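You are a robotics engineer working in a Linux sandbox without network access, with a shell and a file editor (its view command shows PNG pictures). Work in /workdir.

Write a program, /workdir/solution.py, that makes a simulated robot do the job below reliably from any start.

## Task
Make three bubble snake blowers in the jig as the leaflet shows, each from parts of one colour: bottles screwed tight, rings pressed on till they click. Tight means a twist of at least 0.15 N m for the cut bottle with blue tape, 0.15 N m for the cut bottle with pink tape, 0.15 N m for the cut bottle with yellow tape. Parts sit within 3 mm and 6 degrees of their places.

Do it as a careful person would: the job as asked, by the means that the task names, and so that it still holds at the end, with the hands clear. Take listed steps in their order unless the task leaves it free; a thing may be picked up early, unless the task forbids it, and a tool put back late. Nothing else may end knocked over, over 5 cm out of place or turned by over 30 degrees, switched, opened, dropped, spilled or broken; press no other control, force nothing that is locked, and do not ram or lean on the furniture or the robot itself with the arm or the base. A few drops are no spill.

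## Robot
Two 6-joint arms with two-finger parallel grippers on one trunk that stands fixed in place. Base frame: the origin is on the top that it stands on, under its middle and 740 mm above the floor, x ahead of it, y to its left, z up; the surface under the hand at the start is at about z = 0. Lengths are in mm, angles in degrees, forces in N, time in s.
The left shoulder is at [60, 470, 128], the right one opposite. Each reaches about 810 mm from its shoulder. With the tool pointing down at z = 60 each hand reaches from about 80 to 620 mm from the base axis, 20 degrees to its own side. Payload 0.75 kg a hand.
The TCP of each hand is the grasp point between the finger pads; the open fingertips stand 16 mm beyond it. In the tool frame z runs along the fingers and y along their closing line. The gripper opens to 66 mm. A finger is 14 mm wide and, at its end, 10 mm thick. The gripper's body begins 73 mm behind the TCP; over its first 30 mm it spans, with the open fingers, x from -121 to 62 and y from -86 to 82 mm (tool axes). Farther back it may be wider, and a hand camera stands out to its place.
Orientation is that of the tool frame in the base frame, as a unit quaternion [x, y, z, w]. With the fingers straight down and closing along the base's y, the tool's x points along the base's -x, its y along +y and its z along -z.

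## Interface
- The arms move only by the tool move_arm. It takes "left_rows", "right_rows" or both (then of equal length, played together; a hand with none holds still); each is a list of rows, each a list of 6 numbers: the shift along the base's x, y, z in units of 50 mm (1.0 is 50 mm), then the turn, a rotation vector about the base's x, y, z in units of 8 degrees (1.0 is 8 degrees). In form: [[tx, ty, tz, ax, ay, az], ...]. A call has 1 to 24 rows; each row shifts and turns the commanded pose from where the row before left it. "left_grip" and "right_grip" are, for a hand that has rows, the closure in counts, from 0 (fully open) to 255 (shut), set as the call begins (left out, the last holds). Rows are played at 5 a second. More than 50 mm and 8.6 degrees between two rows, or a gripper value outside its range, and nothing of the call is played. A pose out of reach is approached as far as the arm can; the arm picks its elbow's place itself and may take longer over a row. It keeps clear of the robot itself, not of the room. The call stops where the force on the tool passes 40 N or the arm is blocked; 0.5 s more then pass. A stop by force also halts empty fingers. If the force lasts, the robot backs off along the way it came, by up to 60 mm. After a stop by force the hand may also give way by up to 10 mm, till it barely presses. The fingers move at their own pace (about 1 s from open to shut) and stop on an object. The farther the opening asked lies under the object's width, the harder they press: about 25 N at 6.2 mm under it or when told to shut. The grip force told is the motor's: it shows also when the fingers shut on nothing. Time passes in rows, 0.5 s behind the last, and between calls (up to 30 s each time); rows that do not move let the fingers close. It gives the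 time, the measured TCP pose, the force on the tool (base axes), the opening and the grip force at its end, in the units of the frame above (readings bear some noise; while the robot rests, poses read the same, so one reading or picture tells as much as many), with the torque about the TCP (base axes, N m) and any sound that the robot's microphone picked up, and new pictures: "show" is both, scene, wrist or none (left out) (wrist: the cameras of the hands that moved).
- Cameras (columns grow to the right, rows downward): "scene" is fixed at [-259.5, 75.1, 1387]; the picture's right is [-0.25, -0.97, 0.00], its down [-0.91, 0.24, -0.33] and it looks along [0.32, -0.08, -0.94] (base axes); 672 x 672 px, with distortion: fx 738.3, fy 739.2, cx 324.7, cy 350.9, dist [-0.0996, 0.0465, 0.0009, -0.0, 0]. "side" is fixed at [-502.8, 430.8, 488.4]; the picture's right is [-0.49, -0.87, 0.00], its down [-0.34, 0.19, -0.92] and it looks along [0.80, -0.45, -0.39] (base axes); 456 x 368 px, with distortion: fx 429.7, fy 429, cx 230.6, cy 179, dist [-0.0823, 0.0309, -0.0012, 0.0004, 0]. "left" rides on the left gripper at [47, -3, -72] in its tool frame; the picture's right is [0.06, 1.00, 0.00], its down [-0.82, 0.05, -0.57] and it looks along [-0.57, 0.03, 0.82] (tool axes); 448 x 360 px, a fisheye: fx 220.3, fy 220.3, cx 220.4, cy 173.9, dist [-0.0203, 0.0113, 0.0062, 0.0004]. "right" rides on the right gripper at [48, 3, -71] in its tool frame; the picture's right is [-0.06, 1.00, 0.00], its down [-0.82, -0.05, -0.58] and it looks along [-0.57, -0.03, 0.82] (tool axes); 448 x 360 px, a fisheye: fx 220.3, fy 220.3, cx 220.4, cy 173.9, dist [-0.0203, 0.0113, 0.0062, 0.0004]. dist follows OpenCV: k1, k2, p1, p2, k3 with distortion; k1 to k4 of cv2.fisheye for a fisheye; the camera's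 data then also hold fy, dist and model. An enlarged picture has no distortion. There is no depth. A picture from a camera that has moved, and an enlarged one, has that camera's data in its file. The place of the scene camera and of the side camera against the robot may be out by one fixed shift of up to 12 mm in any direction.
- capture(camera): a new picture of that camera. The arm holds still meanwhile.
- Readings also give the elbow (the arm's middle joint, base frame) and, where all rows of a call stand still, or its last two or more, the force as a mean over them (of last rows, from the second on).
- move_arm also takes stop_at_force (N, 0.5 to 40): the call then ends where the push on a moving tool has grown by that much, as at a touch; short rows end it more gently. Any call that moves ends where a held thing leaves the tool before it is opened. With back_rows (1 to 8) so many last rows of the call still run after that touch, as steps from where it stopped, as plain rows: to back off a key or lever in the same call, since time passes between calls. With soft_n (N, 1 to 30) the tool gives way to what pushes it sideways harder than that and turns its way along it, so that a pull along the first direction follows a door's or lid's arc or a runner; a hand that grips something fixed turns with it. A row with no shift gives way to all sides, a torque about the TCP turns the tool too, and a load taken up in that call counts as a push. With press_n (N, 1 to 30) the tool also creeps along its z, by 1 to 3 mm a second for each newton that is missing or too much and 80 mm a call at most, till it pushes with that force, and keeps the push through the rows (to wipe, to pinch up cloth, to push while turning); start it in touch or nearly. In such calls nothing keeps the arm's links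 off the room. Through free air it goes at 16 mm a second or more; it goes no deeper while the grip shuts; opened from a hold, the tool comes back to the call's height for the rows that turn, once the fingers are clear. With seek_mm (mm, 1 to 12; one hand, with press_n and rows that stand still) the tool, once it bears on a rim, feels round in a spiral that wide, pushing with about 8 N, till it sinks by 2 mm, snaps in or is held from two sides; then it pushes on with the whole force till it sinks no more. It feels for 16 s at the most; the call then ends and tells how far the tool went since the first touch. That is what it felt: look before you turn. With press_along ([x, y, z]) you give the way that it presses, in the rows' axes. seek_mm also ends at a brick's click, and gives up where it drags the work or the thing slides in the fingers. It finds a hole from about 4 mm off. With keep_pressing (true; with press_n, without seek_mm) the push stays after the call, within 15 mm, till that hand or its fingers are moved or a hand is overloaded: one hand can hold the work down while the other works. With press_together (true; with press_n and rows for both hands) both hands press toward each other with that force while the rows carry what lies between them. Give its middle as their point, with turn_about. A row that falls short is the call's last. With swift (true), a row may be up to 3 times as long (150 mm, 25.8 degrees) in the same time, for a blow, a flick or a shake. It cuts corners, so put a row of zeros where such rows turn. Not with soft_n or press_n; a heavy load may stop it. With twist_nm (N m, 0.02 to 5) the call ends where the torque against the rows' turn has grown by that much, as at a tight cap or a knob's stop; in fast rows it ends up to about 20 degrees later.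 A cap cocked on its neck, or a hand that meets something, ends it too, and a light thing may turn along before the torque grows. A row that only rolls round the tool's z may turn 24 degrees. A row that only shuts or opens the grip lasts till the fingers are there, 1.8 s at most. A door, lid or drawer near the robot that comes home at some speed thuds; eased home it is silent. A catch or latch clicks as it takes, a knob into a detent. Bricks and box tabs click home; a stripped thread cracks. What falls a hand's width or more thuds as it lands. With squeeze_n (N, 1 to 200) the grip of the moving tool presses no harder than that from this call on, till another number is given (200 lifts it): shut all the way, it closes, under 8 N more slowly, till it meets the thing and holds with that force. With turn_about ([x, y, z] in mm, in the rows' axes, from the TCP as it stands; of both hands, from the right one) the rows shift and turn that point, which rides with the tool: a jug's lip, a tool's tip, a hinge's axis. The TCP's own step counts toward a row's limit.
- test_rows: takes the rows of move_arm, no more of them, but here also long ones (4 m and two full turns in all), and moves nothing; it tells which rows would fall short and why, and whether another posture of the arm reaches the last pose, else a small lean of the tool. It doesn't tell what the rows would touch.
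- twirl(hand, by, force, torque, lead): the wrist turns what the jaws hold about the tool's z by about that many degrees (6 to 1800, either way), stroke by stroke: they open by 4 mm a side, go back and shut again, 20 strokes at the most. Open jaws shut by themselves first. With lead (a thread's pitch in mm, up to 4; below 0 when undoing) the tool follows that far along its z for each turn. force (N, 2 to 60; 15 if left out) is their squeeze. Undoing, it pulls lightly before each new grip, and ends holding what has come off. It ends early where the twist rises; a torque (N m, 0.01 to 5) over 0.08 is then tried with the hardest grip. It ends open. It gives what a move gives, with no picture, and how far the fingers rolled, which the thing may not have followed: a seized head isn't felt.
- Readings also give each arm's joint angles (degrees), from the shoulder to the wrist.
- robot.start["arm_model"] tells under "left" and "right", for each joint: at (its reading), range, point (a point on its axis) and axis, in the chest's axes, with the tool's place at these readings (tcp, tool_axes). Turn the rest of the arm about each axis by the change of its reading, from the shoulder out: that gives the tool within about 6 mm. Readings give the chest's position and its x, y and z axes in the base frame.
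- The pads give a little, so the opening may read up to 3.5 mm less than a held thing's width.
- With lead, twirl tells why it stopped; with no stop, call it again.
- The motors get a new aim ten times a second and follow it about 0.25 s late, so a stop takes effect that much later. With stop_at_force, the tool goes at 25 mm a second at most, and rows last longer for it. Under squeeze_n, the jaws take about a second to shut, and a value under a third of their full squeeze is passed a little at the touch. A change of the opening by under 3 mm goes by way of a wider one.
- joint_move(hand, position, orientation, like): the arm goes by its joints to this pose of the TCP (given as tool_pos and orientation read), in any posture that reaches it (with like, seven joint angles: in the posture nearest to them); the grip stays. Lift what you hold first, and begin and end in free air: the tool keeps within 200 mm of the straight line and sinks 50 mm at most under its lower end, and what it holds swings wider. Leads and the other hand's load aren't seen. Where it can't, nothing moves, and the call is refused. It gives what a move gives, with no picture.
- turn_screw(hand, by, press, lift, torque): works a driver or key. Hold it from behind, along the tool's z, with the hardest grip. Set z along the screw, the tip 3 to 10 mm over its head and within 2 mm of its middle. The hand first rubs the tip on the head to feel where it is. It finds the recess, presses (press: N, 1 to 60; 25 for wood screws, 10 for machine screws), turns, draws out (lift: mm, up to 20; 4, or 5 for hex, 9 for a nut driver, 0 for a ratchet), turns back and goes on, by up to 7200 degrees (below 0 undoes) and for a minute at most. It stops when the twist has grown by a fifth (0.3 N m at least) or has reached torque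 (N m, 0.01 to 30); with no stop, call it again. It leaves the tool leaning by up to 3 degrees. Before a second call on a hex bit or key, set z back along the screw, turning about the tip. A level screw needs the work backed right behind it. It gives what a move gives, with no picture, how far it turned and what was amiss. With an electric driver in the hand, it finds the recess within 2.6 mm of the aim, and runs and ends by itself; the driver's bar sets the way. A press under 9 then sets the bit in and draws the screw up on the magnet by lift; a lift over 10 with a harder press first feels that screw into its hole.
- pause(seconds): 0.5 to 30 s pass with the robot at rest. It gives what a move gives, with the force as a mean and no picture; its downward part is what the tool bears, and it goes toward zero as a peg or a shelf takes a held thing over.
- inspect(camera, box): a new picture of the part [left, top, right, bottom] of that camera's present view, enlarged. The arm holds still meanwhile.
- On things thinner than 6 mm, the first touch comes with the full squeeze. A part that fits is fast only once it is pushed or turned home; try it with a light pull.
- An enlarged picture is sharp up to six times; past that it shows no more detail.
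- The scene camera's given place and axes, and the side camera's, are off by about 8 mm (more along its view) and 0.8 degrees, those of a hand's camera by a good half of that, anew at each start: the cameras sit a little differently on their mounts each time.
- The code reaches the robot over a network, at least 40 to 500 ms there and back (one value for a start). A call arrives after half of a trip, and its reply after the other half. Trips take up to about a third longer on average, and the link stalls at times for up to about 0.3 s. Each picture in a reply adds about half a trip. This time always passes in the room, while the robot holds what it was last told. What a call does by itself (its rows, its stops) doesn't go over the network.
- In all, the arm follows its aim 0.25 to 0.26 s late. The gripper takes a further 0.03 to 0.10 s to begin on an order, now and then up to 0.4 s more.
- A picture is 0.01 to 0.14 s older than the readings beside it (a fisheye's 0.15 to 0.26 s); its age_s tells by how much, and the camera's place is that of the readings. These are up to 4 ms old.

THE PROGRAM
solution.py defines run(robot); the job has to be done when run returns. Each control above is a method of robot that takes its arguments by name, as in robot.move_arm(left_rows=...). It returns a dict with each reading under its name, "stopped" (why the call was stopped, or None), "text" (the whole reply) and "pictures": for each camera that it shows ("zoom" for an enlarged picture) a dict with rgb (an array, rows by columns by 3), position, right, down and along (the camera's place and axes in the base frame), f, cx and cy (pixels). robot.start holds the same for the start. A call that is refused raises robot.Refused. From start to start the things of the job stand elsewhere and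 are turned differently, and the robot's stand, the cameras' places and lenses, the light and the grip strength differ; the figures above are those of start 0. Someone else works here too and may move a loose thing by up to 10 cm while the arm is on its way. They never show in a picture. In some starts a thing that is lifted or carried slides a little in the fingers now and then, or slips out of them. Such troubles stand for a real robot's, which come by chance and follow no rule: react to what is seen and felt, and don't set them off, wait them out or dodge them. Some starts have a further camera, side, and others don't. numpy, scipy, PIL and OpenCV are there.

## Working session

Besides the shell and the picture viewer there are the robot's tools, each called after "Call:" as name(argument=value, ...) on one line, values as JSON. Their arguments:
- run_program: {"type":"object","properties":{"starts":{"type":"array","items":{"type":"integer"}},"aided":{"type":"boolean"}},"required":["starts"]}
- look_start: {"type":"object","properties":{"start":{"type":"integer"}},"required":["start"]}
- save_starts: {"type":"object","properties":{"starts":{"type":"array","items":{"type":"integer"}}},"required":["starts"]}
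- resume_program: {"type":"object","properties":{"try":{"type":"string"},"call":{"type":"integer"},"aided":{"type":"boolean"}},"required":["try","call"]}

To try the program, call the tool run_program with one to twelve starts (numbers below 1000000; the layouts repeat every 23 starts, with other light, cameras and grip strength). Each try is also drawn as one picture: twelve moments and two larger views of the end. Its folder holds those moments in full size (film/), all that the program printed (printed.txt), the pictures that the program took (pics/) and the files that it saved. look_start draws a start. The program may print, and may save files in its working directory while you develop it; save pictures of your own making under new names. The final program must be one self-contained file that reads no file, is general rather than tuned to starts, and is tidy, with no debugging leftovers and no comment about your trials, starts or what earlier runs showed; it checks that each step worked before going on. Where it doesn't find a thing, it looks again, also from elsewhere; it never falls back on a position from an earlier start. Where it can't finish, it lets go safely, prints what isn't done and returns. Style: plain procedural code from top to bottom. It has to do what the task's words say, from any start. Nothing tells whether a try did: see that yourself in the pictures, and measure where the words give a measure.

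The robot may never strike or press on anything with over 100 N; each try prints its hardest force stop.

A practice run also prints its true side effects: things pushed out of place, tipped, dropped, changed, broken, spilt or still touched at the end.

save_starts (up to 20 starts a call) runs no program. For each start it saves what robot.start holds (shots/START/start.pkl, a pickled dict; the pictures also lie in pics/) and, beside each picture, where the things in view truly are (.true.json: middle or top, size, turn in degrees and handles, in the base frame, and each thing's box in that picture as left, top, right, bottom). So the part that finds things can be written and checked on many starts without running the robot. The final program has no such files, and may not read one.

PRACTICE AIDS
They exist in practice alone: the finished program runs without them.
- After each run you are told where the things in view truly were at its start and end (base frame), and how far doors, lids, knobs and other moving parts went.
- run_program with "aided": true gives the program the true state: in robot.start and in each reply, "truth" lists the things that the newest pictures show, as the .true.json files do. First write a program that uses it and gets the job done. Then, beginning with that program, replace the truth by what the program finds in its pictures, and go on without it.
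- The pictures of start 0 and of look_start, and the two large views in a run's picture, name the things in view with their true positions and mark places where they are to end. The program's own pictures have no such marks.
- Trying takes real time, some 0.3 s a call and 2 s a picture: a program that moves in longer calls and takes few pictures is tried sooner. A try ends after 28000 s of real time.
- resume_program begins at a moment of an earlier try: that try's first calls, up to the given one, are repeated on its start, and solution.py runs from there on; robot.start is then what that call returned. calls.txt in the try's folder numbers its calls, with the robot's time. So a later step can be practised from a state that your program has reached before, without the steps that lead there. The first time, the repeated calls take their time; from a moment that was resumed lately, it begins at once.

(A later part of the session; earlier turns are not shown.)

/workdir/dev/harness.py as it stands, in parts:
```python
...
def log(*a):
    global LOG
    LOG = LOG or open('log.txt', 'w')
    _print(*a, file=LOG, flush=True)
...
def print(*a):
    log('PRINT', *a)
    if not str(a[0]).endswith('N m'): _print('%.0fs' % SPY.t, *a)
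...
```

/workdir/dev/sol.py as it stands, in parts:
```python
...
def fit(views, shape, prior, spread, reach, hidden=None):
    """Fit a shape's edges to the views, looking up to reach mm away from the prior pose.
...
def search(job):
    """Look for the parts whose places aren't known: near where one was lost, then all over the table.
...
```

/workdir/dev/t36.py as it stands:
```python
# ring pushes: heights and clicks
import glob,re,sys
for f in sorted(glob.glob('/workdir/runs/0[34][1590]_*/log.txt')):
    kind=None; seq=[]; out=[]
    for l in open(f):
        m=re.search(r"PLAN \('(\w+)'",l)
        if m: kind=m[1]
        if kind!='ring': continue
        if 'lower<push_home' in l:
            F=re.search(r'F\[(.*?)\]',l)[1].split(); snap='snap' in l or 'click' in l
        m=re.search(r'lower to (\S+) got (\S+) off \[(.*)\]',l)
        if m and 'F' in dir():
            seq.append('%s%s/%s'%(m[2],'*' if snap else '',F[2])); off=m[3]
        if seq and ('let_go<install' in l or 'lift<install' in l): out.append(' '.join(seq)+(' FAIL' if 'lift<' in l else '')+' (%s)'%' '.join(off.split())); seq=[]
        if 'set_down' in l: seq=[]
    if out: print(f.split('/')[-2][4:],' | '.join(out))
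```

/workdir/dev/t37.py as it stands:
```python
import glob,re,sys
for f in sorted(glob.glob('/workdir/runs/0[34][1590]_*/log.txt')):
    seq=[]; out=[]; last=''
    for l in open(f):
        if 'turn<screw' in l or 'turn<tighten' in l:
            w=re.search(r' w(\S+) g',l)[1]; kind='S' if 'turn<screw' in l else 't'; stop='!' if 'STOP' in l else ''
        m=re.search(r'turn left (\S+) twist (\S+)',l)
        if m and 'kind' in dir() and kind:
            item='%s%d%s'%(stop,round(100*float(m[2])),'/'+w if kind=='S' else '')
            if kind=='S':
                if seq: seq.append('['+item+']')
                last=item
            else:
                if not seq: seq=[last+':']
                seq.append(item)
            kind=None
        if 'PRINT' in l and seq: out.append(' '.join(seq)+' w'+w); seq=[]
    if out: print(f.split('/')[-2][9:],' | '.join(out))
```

Call:
run_program(starts=[339,340,341,342,343,344,345,337,356,349])

```text
start 339: the program ran to its end; ended at 1200 s after 705 calls; force stops 0; side effects: none; picture: runs/042_start339/film.png
truly, at the start (base frame, mm): blue mouthpiece middle [203.0, 447.0, 22.0], turned -110.0 degrees; one-way valve middle [313.0, 283.0, 13.0], turned -160.0 degrees; blue terry hood middle [111.0, -334.0, 11.0], turned -110.0 degrees; pink mouthpiece middle [186.0, 91.0, 22.0], turned -14.0 degrees; one-way valve middle [143.0, 171.0, 13.0], turned 125.0 degrees; pink terry hood middle [233.0, -98.0, 11.0], turned -13.0 degrees; yellow mouthpiece middle [393.0, 61.0, 22.0], turned -96.0 degrees; one-way valve middle [235.0, 177.0, 13.0], turned -95.0 degrees; yellow terry hood middle [233.0, -198.0, 11.0], turned -110.0 degrees; cut bottle with blue tape middle [191.0, 293.0, 58.0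], turned -110.0 degrees; blue clamp ring middle [426.0, -137.0, 7.0], turned 84.0 degrees; cut bottle with pink tape middle [268.0, 25.0, 70.0], turned 157.0 degrees; pink clamp ring middle [322.0, -451.0, 7.0], turned 143.0 degrees; cut bottle with yellow tape middle [474.0, 145.0, 58.0], turned -2.0 degrees; yellow clamp ring middle [428.0, -247.0, 7.0], turned -143.0 degrees; peg board middle [415.0, 290.0, 17.0], turned -90.0 degrees
truly, at the end (base frame, mm): blue mouthpiece middle [305.0, 105.0, 35.0], turned 148.0 degrees; one-way valve middle [304.0, 0.0, 56.0], turned -177.0 degrees; blue terry hood middle [305.0, 105.0, 152.0], turned 96.0 degrees; pink mouthpiece middle [305.0, 0.0, 35.0], turned -32.0 degrees; one-way valve middle [306.0, -104.0, 56.0], turned -175.0 degrees; pink terry hood middle [305.0, 0.0, 152.0], turned 2.0 degrees; yellow mouthpiece middle [305.0, -105.0, 35.0], turned -91.0 degrees; one-way valve middle [304.0, 106.0, 56.0], turned -87.0 degrees; yellow terry hood middle [306.0, -105.0, 152.0], turned -73.0 degrees; cut bottle with blue tape middle [305.0, 105.0, 103.0], turned -57.0 degrees; blue clamp ring middle [305.0, 105.0, 158.0], turned 89.0 degrees; cut bottle with pink tape middle [305.0, 0.0, 103.0], turned -94.0 degrees; pink clamp ring middle [305.0, 0.0, 158.0], turned 178.0 degrees; cut bottle with yellow tape middle [305.0, -105.0, 103.0], turned -5.0 degrees; yellow clamp ring middle [305.0, -105.0, 158.0], turned -130.0 degrees; peg board middle [415.0, 290.0, 17.0], turned -90.0 degrees
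140s the fingers did not get down round the blue mouthpiece
169s the fingers did not get down round the blue mouthpiece
1200s All three blowers are assembled.

start 340: the program ran to its end; ended at 1288 s after 665 calls; force stops 0; side effects: none; picture: runs/042_start340/film.png
truly, at the start (base frame, mm): blue mouthpiece middle [339.0, 79.0, 22.0], turned -119.0 degrees; one-way valve middle [123.0, 137.0, 13.0], turned -25.0 degrees; blue terry hood middle [391.0, -437.0, 11.0], turned 66.0 degrees; pink mouthpiece middle [306.0, 415.0, 22.0], turned -1.0 degrees; one-way valve middle [432.0, 72.0, 13.0], turned -69.0 degrees; pink terry hood middle [287.0, -454.0, 11.0], turned 59.0 degrees; yellow mouthpiece middle [447.0, -20.0, 22.0], turned 82.0 degrees; one-way valve middle [239.0, 265.0, 13.0], turned -120.0 degrees; yellow terry hood middle [141.0, -202.0, 11.0], turned -23.0 degrees; cut bottle with blue tape middle [199.0, 40.0, 58.0], turned 130.0 degrees; blue clamp ring middle [333.0, -573.0, 7.0], turned -47.0 degrees; cut bottle with pink tape middle [217.0, 381.0, 58.0], turned 6.0 degrees; pink clamp ring middle [233.0, -108.0, 7.0], turned -57.0 degrees; cut bottle with yellow tape middle [474.0, 320.0, 58.0], turned 4.0 degrees; yellow clamp ring middle [531.0, -476.0, 7.0], turned 148.0 degrees; peg board middle [422.0, 232.0, 17.0], turned -87.0 degrees
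truly, at the end (base frame, mm): blue mouthpiece middle [305.0, 5.0, 35.0], turned -92.0 degrees; one-way valve middle [305.0, 5.0, 56.0], turned -20.0 degrees; blue terry hood middle [305.0, 4.0, 152.0], turned 118.0 degrees; pink mouthpiece middle [305.0, -100.0, 35.0], turned 30.0 degrees; one-way valve middle [304.0, -99.0, 56.0], turned -80.0 degrees; pink terry hood middle [306.0, -99.0, 152.0], turned 117.0 degrees; yellow mouthpiece middle [305.0, -205.0, 35.0], turned 88.0 degrees; one-way valve middle [305.0, -205.0, 56.0], turned -19.0 degrees; yellow terry hood middle [304.0, -205.0, 152.0], turned -50.0 degrees; cut bottle with blue tape middle [305.0, 5.0, 103.0], turned -108.0 degrees; blue clamp ring middle [305.0, 5.0, 158.0], turned 28.0 degrees; cut bottle with pink tape middle [305.0, -100.0, 103.0], turned 56.0 degrees; pink clamp ring middle [305.0, -100.0, 158.0], turned 145.0 degrees; cut bottle with yellow tape middle [305.0, -205.0, 103.0], turned -15.0 degrees; yellow clamp ring middle [305.0, -205.0, 158.0], turned -166.0 degrees; peg board middle [422.0, 232.0, 17.0], turned -87.0 degrees
343s the orange valve is not where it was
1288s All three blowers are assembled.

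start 341: the program ran to its end; ended at 1324 s after 649 calls; force stops 0; side effects: none; picture: runs/042_start341/film.png
truly, at the start (base frame, mm): blue mouthpiece middle [104.0, 60.0, 22.0], turned -21.0 degrees; one-way valve middle [145.0, 294.0, 13.0], turned -65.0 degrees; blue terry hood middle [178.0, -37.0, 11.0], turned 162.0 degrees; pink mouthpiece middle [335.0, 219.0, 22.0], turned 171.0 degrees; one-way valve middle [408.0, 523.0, 13.0], turned -30.0 degrees; pink terry hood middle [517.0, -133.0, 11.0], turned -75.0 degrees; yellow mouthpiece middle [168.0, 186.0, 22.0], turned 82.0 degrees; one-way valve middle [316.0, 418.0, 13.0], turned 60.0 degrees; yellow terry hood middle [491.0, -258.0, 11.0], turned 172.0 degrees; cut bottle with blue tape middle [495.0, 237.0, 50.0], turned -111.0 degrees; blue clamp ring middle [397.0, -16.0, 7.0], turned -130.0 degrees; cut bottle with pink tape middle [217.0, 443.0, 58.0], turned 19.0 degrees; pink clamp ring middle [154.0, -194.0, 7.0], turned -72.0 degrees; cut bottle with yellow tape middle [490.0, 480.0, 58.0], turned -167.0 degrees; yellow clamp ring middle [323.0, -248.0, 7.0], turned -162.0 degrees; peg board middle [420.0, 328.0, 17.0], turned -94.0 degrees
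truly, at the end (base frame, mm): blue mouthpiece middle [305.0, 155.0, 35.0], turned -32.0 degrees; one-way valve middle [305.0, 154.0, 56.0], turned -68.0 degrees; blue terry hood middle [304.0, 155.0, 152.0], turned -171.0 degrees; pink mouthpiece middle [305.0, 50.0, 35.0], turned 148.0 degrees; one-way valve middle [306.0, -55.0, 56.0], turned -75.0 degrees; pink terry hood middle [304.0, 50.0, 152.0], turned -57.0 degrees; yellow mouthpiece middle [305.0, -55.0, 35.0], turned 28.0 degrees; one-way valve middle [304.0, 50.0, 56.0], turned 29.0 degrees; yellow terry hood middle [305.0, -55.0, 152.0], turned -155.0 degrees; cut bottle with blue tape middle [305.0, 155.0, 103.0], turned 33.0 degrees; blue clamp ring middle [305.0, 155.0, 158.0], turned 76.0 degrees; cut bottle with pink tape middle [305.0, 50.0, 103.0], turned 99.0 degrees; pink clamp ring middle [305.0, 50.0, 158.0], turned 145.0 degrees; cut bottle with yellow tape middle [305.0, -55.0, 103.0], turned -38.0 degrees; yellow clamp ring middle [305.0, -55.0, 158.0], turned -142.0 degrees; peg board middle [420.0, 328.0, 17.0], turned -94.0 degrees
179s the yellow mouthpiece is not where it was
1324s All three blowers are assembled.

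start 342: the program ran to its end; ended at 1263 s after 630 calls; force stops 0; side effects: none; picture: runs/042_start342/film.png
truly, at the start (base frame, mm): blue mouthpiece middle [515.0, 316.0, 22.0], turned 166.0 degrees; one-way valve middle [252.0, 267.0, 13.0], turned -6.0 degrees; blue terry hood middle [181.0, -39.0, 11.0], turned -35.0 degrees; pink mouthpiece middle [236.0, 405.0, 22.0], turned -169.0 degrees; one-way valve middle [366.0, 120.0, 13.0], turned -64.0 degrees; pink terry hood middle [422.0, -126.0, 11.0], turned 7.0 degrees; yellow mouthpiece middle [93.0, 263.0, 22.0], turned -46.0 degrees; one-way valve middle [216.0, 97.0, 13.0], turned -93.0 degrees; yellow terry hood middle [445.0, -477.0, 11.0], turned -179.0 degrees; cut bottle with blue tape middle [231.0, 199.0, 24.0], turned -91.0 degrees; blue clamp ring middle [296.0, -474.0, 7.0], turned 168.0 degrees; cut bottle with pink tape middle [347.0, 289.0, 72.0], turned -90.0 degrees; pink clamp ring middle [89.0, -142.0, 7.0], turned 165.0 degrees; cut bottle with yellow tape middle [483.0, 442.0, 58.0], turned 73.0 degrees; yellow clamp ring middle [298.0, -297.0, 7.0], turned 174.0 degrees; peg board middle [379.0, 291.0, 17.0], turned -86.0 degrees
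truly, at the end (base frame, mm): blue mouthpiece middle [305.0, 105.0, 35.0], turned 88.0 degrees; one-way valve middle [306.0, -104.0, 56.0], turned -156.0 degrees; blue terry hood middle [305.0, 105.0, 152.0], turned -12.0 degrees; pink mouthpiece middle [305.0, 0.0, 35.0], turned 28.0 degrees; one-way valve middle [304.0, 0.0, 56.0], turned -110.0 degrees; pink terry hood middle [305.0, 0.0, 152.0], turned 45.0 degrees; yellow mouthpiece middle [305.0, -105.0, 35.0], turned 28.0 degrees; one-way valve middle [304.0, 104.0, 56.0], turned -88.0 degrees; yellow terry hood middle [305.0, -105.0, 152.0], turned -123.0 degrees; cut bottle with blue tape middle [305.0, 105.0, 103.0], turned -123.0 degrees; blue clamp ring middle [305.0, 105.0, 158.0], turned -79.0 degrees; cut bottle with pink tape middle [305.0, 0.0, 103.0], turned 10.0 degrees; pink clamp ring middle [305.0, 0.0, 158.0], turned 150.0 degrees; cut bottle with yellow tape middle [305.0, -105.0, 103.0], turned -169.0 degrees; yellow clamp ring middle [305.0, -105.0, 158.0], turned -156.0 degrees; peg board middle [379.0, 291.0, 17.0], turned -86.0 degrees
1263s All three blowers are assembled.

start 343: the program ran to its end; ended at 1504 s after 692 calls; force stops 0; side effects: none; picture: runs/042_start343/film.png
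truly, at the start (base frame, mm): blue mouthpiece middle [236.0, 19.0, 22.0], turned -15.0 degrees; one-way valve middle [360.0, -208.0, 13.0], turned 31.0 degrees; blue terry hood middle [202.0, -459.0, 11.0], turned -45.0 degrees; pink mouthpiece middle [150.0, 333.0, 22.0], turned -21.0 degrees; one-way valve middle [161.0, 179.0, 13.0], turned -119.0 degrees; pink terry hood middle [138.0, -614.0, 11.0], turned 67.0 degrees; yellow mouthpiece middle [178.0, -207.0, 22.0], turned 23.0 degrees; one-way valve middle [176.0, 115.0, 13.0], turned 98.0 degrees; yellow terry hood middle [349.0, -495.0, 11.0], turned 36.0 degrees; cut bottle with blue tape middle [305.0, 435.0, 24.0], turned 18.0 degrees; blue clamp ring middle [548.0, -397.0, 7.0], turned -172.0 degrees; cut bottle with pink tape middle [497.0, 240.0, 58.0], turned 102.0 degrees; pink clamp ring middle [462.0, -251.0, 7.0], turned 171.0 degrees; cut bottle with yellow tape middle [443.0, 66.0, 58.0], turned 58.0 degrees; yellow clamp ring middle [339.0, -343.0, 7.0], turned -15.0 degrees; peg board middle [356.0, 204.0, 17.0], turned -72.0 degrees
truly, at the end (base frame, mm): blue mouthpiece middle [305.0, 5.0, 35.0], turned -31.0 degrees; one-way valve middle [304.0, -205.0, 56.0], turned 82.0 degrees; blue terry hood middle [305.0, 5.0, 152.0], turned 143.0 degrees; pink mouthpiece middle [305.0, -100.0, 35.0], turned -152.0 degrees; one-way valve middle [305.0, -101.0, 56.0], turned -148.0 degrees; pink terry hood middle [305.0, -101.0, 152.0], turned 146.0 degrees; yellow mouthpiece middle [305.0, -205.0, 35.0], turned -31.0 degrees; one-way valve middle [304.0, 6.0, 56.0], turned 105.0 degrees; yellow terry hood middle [304.0, -205.0, 152.0], turned 85.0 degrees; cut bottle with blue tape middle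 [305.0, 5.0, 103.0], turned 144.0 degrees; blue clamp ring middle [305.0, 5.0, 158.0], turned -115.0 degrees; cut bottle with pink tape middle [305.0, -100.0, 103.0], turned 141.0 degrees; pink clamp ring middle [305.0, -100.0, 158.0], turned -172.0 degrees; cut bottle with yellow tape middle [305.0, -205.0, 103.0], turned 111.0 degrees; yellow clamp ring middle [305.0, -205.0, 158.0], turned 15.0 degrees; peg board middle [356.0, 204.0, 17.0], turned -72.0 degrees
154s the blue mouthpiece is not where it was
1504s All three blowers are assembled.

start 344: the program ran to its end; ended at 1216 s after 662 calls; force stops 0; side effects: none; picture: runs/042_start344/film.png
truly, at the start (base frame, mm): blue mouthpiece middle [535.0, 416.0, 22.0], turned 25.0 degrees; one-way valve middle [491.0, 199.0, 13.0], turned -174.0 degrees; blue terry hood middle [362.0, -327.0, 11.0], turned 63.0 degrees; pink mouthpiece middle [241.0, 402.0, 22.0], turned -153.0 degrees; one-way valve middle [135.0, 343.0, 13.0], turned -171.0 degrees; pink terry hood middle [449.0, -158.0, 11.0], turned -109.0 degrees; yellow mouthpiece middle [321.0, 625.0, 22.0], turned -38.0 degrees; one-way valve middle [596.0, 464.0, 13.0], turned 78.0 degrees; yellow terry hood middle [157.0, -52.0, 11.0], turned 164.0 degrees; cut bottle with blue tape middle [251.0, 305.0, 58.0], turned 46.0 degrees; blue clamp ring middle [255.0, -250.0, 7.0], turned 166.0 degrees; cut bottle with pink tape middle [189.0, 209.0, 58.0], turned 25.0 degrees; pink clamp ring middle [145.0, -308.0, 7.0], turned 166.0 degrees; cut bottle with yellow tape middle [299.0, 498.0, 58.0], turned -159.0 degrees; yellow clamp ring middle [415.0, 22.0, 7.0], turned 26.0 degrees; peg board middle [415.0, 390.0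, 17.0], turned -90.0 degrees
truly, at the end (base frame, mm): blue mouthpiece middle [305.0, 205.0, 35.0], turned -32.0 degrees; one-way valve middle [305.0, 101.0, 56.0], turned -84.0 degrees; blue terry hood middle [305.0, 205.0, 152.0], turned 146.0 degrees; pink mouthpiece middle [305.0, 100.0, 35.0], turned -153.0 degrees; one-way valve middle [305.0, -4.0, 56.0], turned 85.0 degrees; pink terry hood middle [305.0, 100.0, 152.0], turned -66.0 degrees; yellow mouthpiece middle [305.0, -5.0, 35.0], turned -152.0 degrees; one-way valve middle [306.0, 205.0, 56.0], turned 7.0 degrees; yellow terry hood middle [305.0, -5.0, 152.0], turned 178.0 degrees; cut bottle with blue tape middle [305.0, 205.0, 103.0], turned 124.0 degrees; blue clamp ring middle [305.0, 205.0, 158.0], turned -123.0 degrees; cut bottle with pink tape middle [305.0, 100.0, 103.0], turned 155.0 degrees; pink clamp ring middle [305.0, 100.0, 158.0], turned 12.0 degrees; cut bottle with yellow tape middle [305.0, -5.0, 103.0], turned -108.0 degrees; yellow clamp ring middle [305.0, -5.0, 158.0], turned -15.0 degrees; peg board middle [415.0, 390.0, 17.0], turned -90.0 degrees
404s the fingers did not get down round the orange valve
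1216s All three blowers are assembled.

start 345: the program ran to its end; ended at 1318 s after 696 calls; force stops 0; side effects: none; picture: runs/042_start345/film.png
truly, at the start (base frame, mm): blue mouthpiece middle [224.0, 190.0, 22.0], turned -105.0 degrees; one-way valve middle [369.0, -151.0, 13.0], turned 167.0 degrees; blue terry hood middle [492.0, -384.0, 11.0], turned -91.0 degrees; pink mouthpiece middle [267.0, 257.0, 22.0], turned -156.0 degrees; one-way valve middle [148.0, -60.0, 13.0], turned 31.0 degrees; pink terry hood middle [233.0, -104.0, 11.0], turned -154.0 degrees; yellow mouthpiece middle [92.0, 251.0, 22.0], turned -29.0 degrees; one-way valve middle [264.0, 114.0, 13.0], turned -115.0 degrees; yellow terry hood middle [269.0, -562.0, 11.0], turned 32.0 degrees; cut bottle with blue tape middle [488.0, 256.0, 58.0], turned 62.0 degrees; blue clamp ring middle [217.0, -196.0, 7.0], turned -90.0 degrees; cut bottle with pink tape middle [397.0, 62.0, 58.0], turned 50.0 degrees; pink clamp ring middle [184.0, -377.0, 7.0], turned 130.0 degrees; cut bottle with yellow tape middle [398.0, 143.0, 72.0], turned -126.0 degrees; yellow clamp ring middle [420.0, -247.0, 7.0], turned 65.0 degrees; peg board middle [384.0, 220.0, 17.0], turned -98.0 degrees
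truly, at the end (base frame, mm): blue mouthpiece middle [305.0, 5.0, 35.0], turned -93.0 degrees; one-way valve middle [305.0, -101.0, 56.0], turned -140.0 degrees; blue terry hood middle [305.0, 4.0, 152.0], turned -45.0 degrees; pink mouthpiece middle [305.0, -100.0, 35.0], turned -151.0 degrees; one-way valve middle [305.0, -206.0, 56.0], turned 19.0 degrees; pink terry hood middle [304.0, -101.0, 152.0], turned 47.0 degrees; yellow mouthpiece middle [305.0, -205.0, 35.0], turned -32.0 degrees; one-way valve middle [305.0, 6.0, 56.0], turned -109.0 degrees; yellow terry hood middle [305.0, -205.0, 152.0], turned 97.0 degrees; cut bottle with blue tape middle [305.0, 5.0, 103.0], turned 119.0 degrees; blue clamp ring middle [305.0, 5.0, 158.0], turned -84.0 degrees; cut bottle with pink tape middle [305.0, -100.0, 103.0], turned 135.0 degrees; pink clamp ring middle [305.0, -100.0, 158.0], turned -146.0 degrees; cut bottle with yellow tape middle [305.0, -205.0, 103.0], turned -134.0 degrees; yellow clamp ring middle [305.0, -205.0, 158.0], turned 72.0 degrees; peg board middle [384.0, 220.0, 17.0], turned -98.0 degrees
77s the blue mouthpiece is not where it was
1318s All three blowers are assembled.

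start 337: the program ran to its end; ended at 1325 s after 683 calls; force stops 0; side effects: none; picture: runs/042_start337/film.png
truly, at the start (base frame, mm): blue mouthpiece middle [445.0, 68.0, 22.0], turned 33.0 degrees; one-way valve middle [461.0, 472.0, 13.0], turned 155.0 degrees; blue terry hood middle [254.0, -346.0, 11.0], turned 161.0 degrees; pink mouthpiece middle [236.0, 364.0, 22.0], turned -146.0 degrees; one-way valve middle [292.0, 490.0, 13.0], turned 32.0 degrees; pink terry hood middle [216.0, -125.0, 11.0], turned -14.0 degrees; yellow mouthpiece middle [44.0, 309.0, 22.0], turned -91.0 degrees; one-way valve middle [534.0, 368.0, 13.0], turned -42.0 degrees; yellow terry hood middle [173.0, -247.0, 11.0], turned 103.0 degrees; cut bottle with blue tape middle [325.0, 43.0, 70.0], turned 69.0 degrees; blue clamp ring middle [330.0, -543.0, 7.0], turned -155.0 degrees; cut bottle with pink tape middle [334.0, 391.0, 58.0], turned -93.0 degrees; pink clamp ring middle [539.0, -419.0, 7.0], turned 169.0 degrees; cut bottle with yellow tape middle [260.0, 294.0, 24.0], turned 93.0 degrees; yellow clamp ring middle [318.0, -239.0, 7.0], turned -14.0 degrees; peg board middle [415.0, 290.0, 17.0], turned -90.0 degrees
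truly, at the end (base frame, mm): blue mouthpiece middle [305.0, 105.0, 35.0], turned -32.0 degrees; one-way valve middle [304.0, 105.0, 56.0], turned 95.0 degrees; blue terry hood middle [305.0, 105.0, 152.0], turned 39.0 degrees; pink mouthpiece middle [305.0, 0.0, 35.0], turned 89.0 degrees; one-way valve middle [304.0, 0.0, 56.0], turned -19.0 degrees; pink terry hood middle [305.0, 0.0, 152.0], turned 86.0 degrees; yellow mouthpiece middle [305.0, -105.0, 35.0], turned 147.0 degrees; one-way valve middle [305.0, -105.0, 56.0], turned -113.0 degrees; yellow terry hood middle [305.0, -105.0, 152.0], turned 98.0 degrees; cut bottle with blue tape middle [305.0, 105.0, 103.0], turned 138.0 degrees; blue clamp ring middle [305.0, 105.0, 158.0], turned 129.0 degrees; cut bottle with pink tape middle [305.0, 0.0, 103.0], turned -20.0 degrees; pink clamp ring middle [305.0, 0.0, 158.0], turned -138.0 degrees; cut bottle with yellow tape middle [305.0, -105.0, 103.0], turned -90.0 degrees; yellow clamp ring middle [305.0, -105.0, 158.0], turned 2.0 degrees; peg board middle [415.0, 290.0, 17.0], turned -90.0 degrees
1325s All three blowers are assembled.

start 356: the program ran to its end; ended at 1354 s after 704 calls; force stops 0; side effects: none; picture: runs/042_start356/film.png
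truly, at the start (base frame, mm): blue mouthpiece middle [299.0, 318.0, 22.0], turned -163.0 degrees; one-way valve middle [374.0, 23.0, 13.0], turned 13.0 degrees; blue terry hood middle [185.0, -189.0, 11.0], turned -139.0 degrees; pink mouthpiece middle [225.0, 496.0, 22.0], turned 76.0 degrees; one-way valve middle [443.0, 16.0, 13.0], turned -27.0 degrees; pink terry hood middle [145.0, -2.0, 11.0], turned -8.0 degrees; yellow mouthpiece middle [245.0, 407.0, 22.0], turned -137.0 degrees; one-way valve middle [245.0, 103.0, 13.0], turned 103.0 degrees; yellow terry hood middle [234.0, -418.0, 11.0], turned -129.0 degrees; cut bottle with blue tape middle [269.0, -41.0, 70.0], turned -77.0 degrees; blue clamp ring middle [46.0, -281.0, 7.0], turned -169.0 degrees; cut bottle with pink tape middle [438.0, -58.0, 58.0], turned 16.0 degrees; pink clamp ring middle [407.0, -257.0, 7.0], turned 36.0 degrees; cut bottle with yellow tape middle [469.0, 346.0, 72.0], turned -55.0 degrees; yellow clamp ring middle [325.0, -426.0, 7.0], turned -90.0 degrees; peg board middle [440.0, 319.0, 17.0], turned -112.0 degrees
truly, at the end (base frame, mm): blue mouthpiece middle [305.0, 105.0, 35.0], turned 148.0 degrees; one-way valve middle [305.0, 105.0, 56.0], turned -21.0 degrees; blue terry hood middle [305.0, 105.0, 152.0], turned -116.0 degrees; pink mouthpiece middle [305.0, 0.0, 35.0], turned -152.0 degrees; one-way valve middle [305.0, -1.0, 56.0], turned -103.0 degrees; pink terry hood middle [305.0, 0.0, 152.0], turned -25.0 degrees; yellow mouthpiece middle [305.0, -105.0, 35.0], turned 149.0 degrees; one-way valve middle [305.0, -107.0, 56.0], turned 127.0 degrees; yellow terry hood middle [305.0, -105.0, 152.0], turned -52.0 degrees; cut bottle with blue tape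 middle [305.0, 105.0, 103.0], turned -146.0 degrees; blue clamp ring middle [305.0, 105.0, 158.0], turned -106.0 degrees; cut bottle with pink tape middle [305.0, 0.0, 103.0], turned 150.0 degrees; pink clamp ring middle [305.0, 0.0, 158.0], turned 55.0 degrees; cut bottle with yellow tape middle [305.0, -105.0, 103.0], turned -15.0 degrees; yellow clamp ring middle [305.0, -105.0, 158.0], turned -47.0 degrees; peg board middle [440.0, 319.0, 17.0], turned -112.0 degrees
1354s All three blowers are assembled.

start 349: the program ran to its end; ended at 1444 s after 666 calls; force stops 0; side effects: none; picture: runs/042_start349/film.png
truly, at the start (base frame, mm): blue mouthpiece middle [167.0, -47.0, 22.0], turned 74.0 degrees; one-way valve middle [41.0, 181.0, 13.0], turned -116.0 degrees; blue terry hood middle [207.0, -151.0, 11.0], turned 175.0 degrees; pink mouthpiece middle [116.0, 91.0, 22.0], turned -57.0 degrees; one-way valve middle [215.0, 515.0, 13.0], turned -65.0 degrees; pink terry hood middle [416.0, -133.0, 11.0], turned 105.0 degrees; yellow mouthpiece middle [356.0, 159.0, 20.0], turned -169.0 degrees; one-way valve middle [222.0, 222.0, 13.0], turned 46.0 degrees; yellow terry hood middle [250.0, -507.0, 11.0], turned 159.0 degrees; cut bottle with blue tape middle [246.0, 10.0, 58.0], turned -150.0 degrees; blue clamp ring middle [435.0, 10.0, 7.0], turned 107.0 degrees; cut bottle with pink tape middle [199.0, 385.0, 58.0], turned -116.0 degrees; pink clamp ring middle [249.0, -389.0, 7.0], turned -16.0 degrees; cut bottle with yellow tape middle [391.0, 89.0, 58.0], turned 86.0 degrees; yellow clamp ring middle [114.0, -153.0, 7.0], turned 38.0 degrees; peg board middle [415.0, 290.0, 17.0], turned -90.0 degrees
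truly, at the end (base frame, mm): blue mouthpiece middle [305.0, 105.0, 35.0], turned 88.0 degrees; one-way valve middle [305.0, 106.0, 56.0], turned -72.0 degrees; blue terry hood middle [305.0, 105.0, 152.0], turned 175.0 degrees; pink mouthpiece middle [305.0, 0.0, 35.0], turned -32.0 degrees; one-way valve middle [304.0, -105.0, 56.0], turned -54.0 degrees; pink terry hood middle [305.0, 0.0, 152.0], turned 68.0 degrees; yellow mouthpiece middle [305.0, -105.0, 35.0], turned -152.0 degrees; one-way valve middle [305.0, 0.0, 56.0], turned 87.0 degrees; yellow terry hood middle [305.0, -105.0, 152.0], turned -99.0 degrees; cut bottle with blue tape middle [305.0, 105.0, 103.0], turned -22.0 degrees; blue clamp ring middle [305.0, 105.0, 158.0], turned 112.0 degrees; cut bottle with pink tape middle [305.0, 0.0, 103.0], turned -22.0 degrees; pink clamp ring middle [305.0, 0.0, 158.0], turned 102.0 degrees; cut bottle with yellow tape middle [305.0, -105.0, 103.0], turned 86.0 degrees; yellow clamp ring middle [305.0, -105.0, 158.0], turned 22.0 degrees; peg board middle [415.0, 290.0, 17.0], turned -90.0 degrees
1444s All three blowers are assembled.
```

```bash
cd /workdir; show(){ L=$(grep -n "PRINT $2" runs/$1/log.txt | sed -n ${3:-1}p | cut -d: -f1); P=$(head -$L runs/$1/log.txt | grep -n "PLAN" | tail -1 | cut -d: -f1); echo "== $1"; sed -n "${P}p" runs/$1/log.txt | cut -c1-200; sed -n "$((P+1)),${L}p" runs/$1/log.txt | tail -${4:-12} | grep -v "zoom<" | cut -c1-215 | sed 's/Tq\[[^]]*\]//; s/_rows//'; }; show 042_start344 "the fingers did not get down" 1 16; cat > dev/t39.py <<'E'
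# near-miss scan
import glob,re,sys,collections
tot=collections.Counter(); retry=collections.Counter()
for f in sorted(glob.glob('/workdir/runs/%s/log.txt'%sys.argv[1])):
    kind=None; notes=[]; n=0; fmax=(0,'')
    for l in open(f):
        m=re.search(r"PLAN \('(\w+)'.*socket (\w+)",l)
        if m:
            if n>1: notes.append('%s x%d'%(kind,n+1))
            kind=m[1]; n=0; tot[kind]+=m[2]!='None'
        if 'lift<install' in l: retry[kind]+=1; n+=1
        if 'STAYS False' in l or 'LEANS True' in l or 'thud' in l or 'crack' in l: notes.append(l.strip()[:30])
        m=re.search(r'fit(\d+) (\w+) (\S+) NONE',l)
        if m and m[2]!='pick': notes.append('none:'+m[1]+m[2]+m[3])
        m=re.search(r'^#(\d+) \S+ (\S+) .*F\[(.*?)\]',l)
        if m:
            F=[int(x) for x in m[3].split()]
            if 'push_home' not in l and 'turn<' not in l and F[2]>fmax[0]: fmax=(F[2],m[1]+m[2]+' '+str(kind))
    if n>1: notes.append('%s x%d'%(kind,n+1))
    print(f.split('/')[-2][9:],'Fz',fmax,notes)
print(dict(tot),dict(retry))
E
python3 dev/t39.py '04[02]_*'; python3 dev/t37.py | tail -1 >/dev/null; sed -i 's/0\[34\]\[1590\]_\*/042_*/' dev/t36.py dev/t37.py; python3 dev/t37.py | sed 's/ w[0-9.]*//g; s/\/[0-9.]*//g'; python3 dev/t36.py | grep FAIL
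```

```text
== 042_start344
    PLAN ('valve', 'orange') at [137.7 341.   -0.9] lean [0. 0.] yaw -0.9 cost 5.3 left tilt 15 socket yellow -> [306.3  -7.1  41.9] lean [-0.1  0.1] yaw 129.7 cpu 272
    fit0195 pick valve-orange ok n2 sup 0.43 match 0.92 moved [-1.4  0.9 -0.1] [ 0.1  0.6 -0.1] -> [136.2 341.9  -0.9] lean [ 0.6 -0.1] yaw -1.0 
#196 394s settle<pick  left=2  | [134.7 344.7  64.6] F[1 0 4]  w33.1 g0  
    settle miss [-1.4 -1.   3.6] [-0.3 -0.2 -0.1]
#197 395s settle<pick  left=4  | [134.5 344.9  59.6] F[0 0 4]  w33.1 g0  
#198 396s settle<pick  left=3  | [134.4 345.   59.5] F[1 0 3]  w33.1 g0  
#199 397s settle<pick  left=3  | [134.3 345.1  59.4] F[0 0 4]  w33.1 g0  
#200 397s settle<pick  left=3  | [134.2 345.2  59.3] F[1 0 3]  w33.1 g0  
#201 398s settle<pick  left=3  | [134.2 345.2  59.2] F[1 1 3]  w33.1 g0  
#202 399s settle<pick  left=3  | [134.1 345.3  59.1] F[1 0 2]  w33.1 g0  
#203 400s settle<pick  left=3  | [133.8 345.6  59.2] F[0 1 3]  w33.1 g0  
#204 400s settle<pick  left=3  | [133.7 345.6  59.2] F[0 0 3]  w33.1 g0  
#205 401s settle<pick  left=3  | [133.7 345.7  59.1] F[1 0 3]  w33.1 g0  
#206 402s settle<pick  left=3  | [133.6 345.7  59. ] F[1 0 3]  w33.1 g0  
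    settle miss [-2.4  0.  26. ] [-0.2 -0.1 -0.1]
#207 404s lift<pick  left=6  | [135.4 342.4  97.9] F[ 1  0 -4]  w33.1 g0  
PRINT the fingers did not get down round the orange valve
308 Fz (22, '690settle<pick ring') []
309 Fz (11, '647settle<pick ring') []
310 Fz (21, '657lower<set_down ring') ['none:0641sight_seathood-yellow', '#642 1225s travel<sight_seat  ', 'none:0644sight_seathood-yellow', 'none:0647sight_seathood-yellow', 'none:0678sight_seathood-yellow', 'none:0681sight_seathood-yellow', 'none:0684sight_seathood-yellow', 'none:0714sight_seathood-yellow', 'none:0717sight_seathood-yellow', 'none:0720sight_seathood-yellow', 'none:0754sight_seathood-yellow', 'none:0758sight_seathood-yellow', 'none:0762sight_seathood-yellow']
311 Fz (10, '674let_go<install ring') ['valve x3', 'ring x3']
312 Fz (9, '576let_go<install hood') []
313 Fz (9, '33let_go<install mouthpiece') []
314 Fz (9, '398lower<set_down bottle') []
315 Fz (11, '409lower<set_down bottle') ['none:0556sight_seatbottle-blue']
337 Fz (12, '656settle<pick ring') []
339 Fz (10, '108let_go<set_down bottle') ['valve x3']
340 Fz (14, '603let_go<install ring') ['valve x3']
341 Fz (14, '594settle<pick ring') []
342 Fz (18, '595lower<set_down ring') []
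343 Fz (11, '119settle<hold_over mouthpiece') []
344 Fz (16, '625lower<set_down ring') []
345 Fz (15, '669settle<pick ring') []
349 Fz (12, '97lower<set_down mouthpiece') []
356 Fz (14, '644settle<pick ring') []
{'mouthpiece': 60, 'valve': 56, 'bottle': 55, 'hood': 51, 'ring': 52} {'bottle': 23, 'valve': 8, 'ring': 4, 'hood': 1, 'mouthpiece': 1}
337 !-2: 8 8 28 31 | 25: 17 16 30 34 | !-3: 5 6 5 6 5 10 9 9 [4] [!-2] 15 23 32
339 !-4: 21 37 | !0: 9 22 25 | !-3: 9 13 22 21
340 !-4: 10 13 23 25 | !-3: 7 19 29 42 | !-2: 0 8 14 30 28
341 !-2: 6 18 31 32 | !1: 14 32 24 | !6: 29 41
342 !-2: 14 11 30 35 | !-1: 20 32 42 | !0: 27 42
343 !-3: 17 21 32 | !-1: 17 39 35 | !-2: 6 17 35 41
344 !2: 5 15 39 49 | !-1: 5 16 34 38 | 35: 23 40
345 !-5: 9 23 41 | !-2: 15 25 26 | !2: 20 38
349 !-3: 13 27 24 | !1: 6 20 28 | !-2: 12 28 30
356 !1: 11 24 41 | 29: 10 23 34 | !-6: 7 13 25 31
start349 5.4/3 1.6/4 0.0*/12 (-0.8 0.7) | 9.9/8 FAIL (1.7 -1.4) | 4.0/3 0.9*/8 (0.8 -1.1) | 4.5/4 -0.1*/5 (-0.5 0.1)
```

```bash
cd /workdir && sed -n 1,172p src/f_motion.py; grep -n "did not get down" runs/0[34]*/printed.txt | cut -c1-120; ls dev/reach*
```

```text
# ---------------------------------------------------------------- keeping clear of things

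LIMITS = np.array([[-165, -95, 20, -160, 8, -160], [165, 62, 150, 160, 121, 160]])
LEVERS = np.array([8, 8, 7, 2.5, 3.5, 2])  # about how far the hand moves for a degree of each joint
# boxes round the hand as x, |y| and z ranges in the tool frame; the y of a finger counts from its inner face
FINGER_BOXES = np.array([[-4, 10, 0, 10, 0, 16], [-10, 17, 0, 15, -20, 0], [-19, 25, 0, 22, -42, -20], [-28, 31, 0, 28, -73, -42]])
BODY_BOXES = np.array([[-28, 28, 0, 86, -103, -73], [20, 63, 0, 16, -103, -70], [-121, -28, 0, 25, -142, -93],
                       [-36, 36, 0, 42, -230, -100]])


def skin(profile, step, margin=0.):
    """Points (x, y, z, margin) on the surface of a round body with an outline of (z, radius)."""
    outline = np.array([(profile[0][0], 0), *profile, (profile[-1][0], 0)], float)
    rings = [p for a, b in zip(outline, outline[1:]) for p in np.linspace(a, b, int(norm(b - a) / step) + 1, endpoint=False)]
    points = np.vstack([circle(radius, z, int(2 * np.pi * radius / step) + 1) for z, radius in rings])
    return np.c_[points, np.full(len(points), margin)]


def slab(low, high, step, margin=0.):
    """Points (x, y, z, margin) on the top and the sides of the solid between two oblongs."""
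    faces = [high] + [[low[i], low[i - 1], high[i - 1], high[i]] for i in range(4)]
    points = []
    for a, b, c, d in faces:
        across = int(norm(b - a) / step) + 2
        points.append(np.linspace(np.linspace(a, b, across), np.linspace(d, c, across), int(norm(d - a) / step) + 2).reshape(-1, 3))
    return np.c_[np.vstack(points), np.full(len(np.vstack(points)), margin)]


def moved(T, points):
    return np.c_[apply(T, points[:, :3]), points[:, 3]]


SKINS = {kind: skin(profile, 8) for kind, profile in PROFILES.items()}
SKINS['mouthpiece'] = skin(PROFILES['mouthpiece'] + [(43.8, 14.4), (30, 14.4)], 8)  # with its cup open
ROBOT_SKIN = np.vstack([skin([(0, 52), (60, 48), (62, 34), (95, 34)], 14, 5),
                        moved(pose(rot([0, -14, 0]), [0, 0, 80]), skin([(0, 20), (500, 20)], 20, 14))] +
                       [moved(shift(60, y), skin([(0, 102), (79, 102), (80, 55), (165, 55)], 14, 8))
                        for y in (-SHOULDER[1], SHOULDER[1])])


def furniture_skin(job):
    sockets = [moved(shift(x), skin([(12, 28), (41.2, 28)], 8)) for x in SOCKETS.values()]
    pegs = [moved(shift(*peg['axis']), skin([(14, 8), (34, 8)], 8)) for peg in PEG_BOARD[1:]]
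    return np.vstack([ROBOT_SKIN, moved(job['leaflet'], slab(LEAFLET[0]['low'], LEAFLET[0]['high'], 18, 7)),
                      moved(job['jig'], np.vstack([slab(JIG[0]['low'], JIG[0]['high'], 10, 1)] + sockets)),
                      moved(job['peg board'], np.vstack([slab(PEG_BOARD[0]['low'], PEG_BOARD[0]['high'], 10, 1)] + pegs))])


def obstacles(job, *leave_out):
    return np.vstack([job['furniture']] + [moved(thing['T'], SKINS[thing['part'][0]]) for thing in job['things']
                                           if not any(thing is other for other in leave_out)])


def hand_room(tool, width, points):
    """The distance from the hand, open to width, to the nearest of the points or to the table."""
    boxes = np.vstack([FINGER_BOXES + np.array([0, 0, 1, 1, 0, 0]) * width / 2, BODY_BOXES])
    centres, halves = (boxes[:, 1::2] + boxes[:, ::2]) / 2, (boxes[:, 1::2] - boxes[:, ::2]) / 2
    up = tool[2, :3] * [1, -np.sign(tool[2, 1]), 1]
    table = (tool[2, 3] + centres @ up - halves @ np.abs(up)).min() + 5
    P = (points[:, :3] - tool[:3, 3]) @ tool[:3, :3]
    P[:, 1] = np.abs(P[:, 1])
    near = (P[:, 1] < 120) & (np.abs(P[:, 0] + 30) < 125) & (np.abs(P[:, 2] + 105) < 155)
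    gaps = np.maximum(np.abs(P[near, None] - centres) - halves, 0)
    return min(table, (np.sqrt((gaps * gaps).sum(-1).min(1)) - points[near, 3]).min(initial=30))


def body_room(T, length, radius, points):
    """The distance from a cylinder along T's z to the nearest of the points."""
    P = (points[:, :3] - T[:3, 3]) @ T[:3, :3]
    side = np.maximum(np.hypot(P[:, 0], P[:, 1]) - radius, 0)
    return (np.hypot(side, np.maximum(np.abs(P[:, 2] - length / 2) - length / 2, 0)) - points[:, 3]).min(initial=1e3)


def part_room(kind, T, points):
    return body_room(T, height_of(kind), radius_of(kind), points)


def arm_room(hand, q, width, points):
    """The least room round the hand and the forearm, the arm's own upper arm included."""
    upper, fore, tool = links(hand, q)
    own = np.c_[apply(upper, np.linspace(UP * 40, UP * 220, 7)), np.full(7, 32)]
    return min(hand_room(tool, width, np.vstack([points, own])), body_room(fore, FOREARM, 32, points[points[:, 2] > 60]))


def joints_for(arm, T):
    """The true joint angles that put the TCP at T, or None where the arm can't take them."""
    q = inverse(arm['hand'], T @ shift(*-tcp_offset(arm)))
    return q if q is not None and (q > LIMITS[0]).all() and (q < LIMITS[1]).all() else None


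def tcp_offset(arm):
    return apply(arm['on_tool'] @ arm['mount'], arm['tcp']) if 'tcp' in arm else np.zeros(3)


def tool_of(arm):
    """Where the tool truly is."""
    return forward(arm['hand'], arm['q']) @ shift(*tcp_offset(arm))


def home_of(hand):
    return inverse(hand, pointing([270, 480 * SIDE[hand], 250]))


def between(a, b, step):
    return np.linspace(a, b, int(norm((b - a) * LEVERS) / step) + 2)[1:]


def other_arm(job, arm):
    return next(other for other in job['arms'].values() if other is not arm)


def room_gauge(job, arm):
    """A function that gives, for joint angles, the room round an arm and round what it holds."""
    hand, held, other = arm['hand'], arm['held'], other_arm(job, arm)
    _, fore, tool = links(other['hand'], other['q'])
    points = np.vstack([obstacles(job, held), np.c_[apply(fore, np.linspace(0 * UP, FOREARM * UP, 6)), np.full(6, 50)],
                        np.c_[apply(tool, [[0, 0, -20], [-20, 0, -110]]), [70, 115]]])

    def room(q):
        gap = arm_room(hand, q, arm['width'], points)
        if held:
            T = forward(hand, q) @ arm['grip']
            gap = min(gap, part_room(held['part'][0], T, points), lowest(held['part'][0], T))
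        return gap
    return room


def waypoints(arm, ends):
    """Joint angles to go by: over both ends of a move, and high over the table."""
    hand, nodes = arm['hand'], [home_of(arm['hand'])]
    for q, rise, share in itertools.product(ends, (35, 90, 170), (0, .12, .3)):
        T = forward(hand, q)
        inward = (SHOULDER * [1, SIDE[hand], 1] - T[:3, 3]) * [share, share, 0]
        nodes.append(joints_for(arm, shift(*inward + UP * rise) @ T))
    nodes += [q - [0, angle, 0, 0, 0, 0] for q in ends for angle in (5, 12, 24) if q[1] - angle > LIMITS[0, 1]]
    nodes += [joints_for(arm, pointing([x, y * SIDE[hand], 300], heading * SIDE[hand], 15))
              for x, y, heading in itertools.product((180, 330), (120, 300), (-130, -50, 30))]
    return [q for q in nodes if q is not None]


def shortest(nodes, clear):
    """The hops of the shortest clear way from the first of the nodes to the second, or None."""
    cost, checked = norm((nodes[:, None] - nodes) * LEVERS, axis=-1) + 30, set()
    while True:
        length, before = dijkstra(cost, indices=1, return_predecessors=True)
        if np.isinf(length[0]):
            return None
        hops, node = [], 0
        while node != 1:
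            hops.append((node, before[node]))
            node = before[node]
        for a, b in hops:
            if (a, b) not in checked and not all(clear(q) for q in between(nodes[a], nodes[b], 20)):
                cost[a, b] = cost[b, a] = np.inf
                break
            checked.add((a, b))
        else:
            return [(nodes[a], nodes[b]) for a, b in hops]


def route(job, arm, goal):
    """Joint angles that lead to the goal with room for the arm and for what it holds."""
    room = room_gauge(job, arm)
    ends = [(q, room(q)) for q in (arm['q'], goal)]
    for wanted in (22, 12, 5):
        def clear(q):
            return room(q) > min(wanted, *(gap - 2 + wanted / 180 * norm((q - end) * LEVERS) for end, gap in ends))

        hops = shortest(np.array([arm['q'], goal, *filter(clear, waypoints(arm, (arm['q'], goal)))]), clear)
        if hops:
            return [q for a, b in hops for q in between(a, b, 30 if arm['held'] else 42)]
    raise RuntimeError('no free way for the %s arm' % arm['hand'])
runs/035_start201/printed.txt:1:141s the fingers did not get down round the blue mouthpiece
runs/035_start201/printed.txt:2:174s the fingers did not get down round the blue mouthpiece
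runs/035_start210/printed.txt:1:203s the fingers did not get down round the yellow mouthpiece
runs/037_start51/printed.txt:1:91s the fingers did not get down round the blue mouthpiece
runs/038_start62/printed.txt:7:1089s the fingers did not get down round the orange valve
runs/038_start62/printed.txt:8:1104s the fingers did not get down round the orange valve
runs/038_start62/printed.txt:9:1119s the fingers did not get down round the orange valve
runs/039_start302/printed.txt:1:554s the fingers did not get down round the blue bottle
runs/041_start316/printed.txt:1:166s the fingers did not get down round the blue mouthpiece
runs/041_start316/printed.txt:2:209s the fingers did not get down round the blue mouthpiece
runs/041_start322/printed.txt:1:420s the fingers did not get down round the blue bottle
runs/041_start333/printed.txt:4:1261s the fingers did not get down round the yellow hood
runs/042_start339/printed.txt:1:140s the fingers did not get down round the blue mouthpiece
runs/042_start339/printed.txt:2:169s the fingers did not get down round the blue mouthpiece
runs/042_start344/printed.txt:1:404s the fingers did not get down round the orange valve
dev/reach.py
dev/reach2.py
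```

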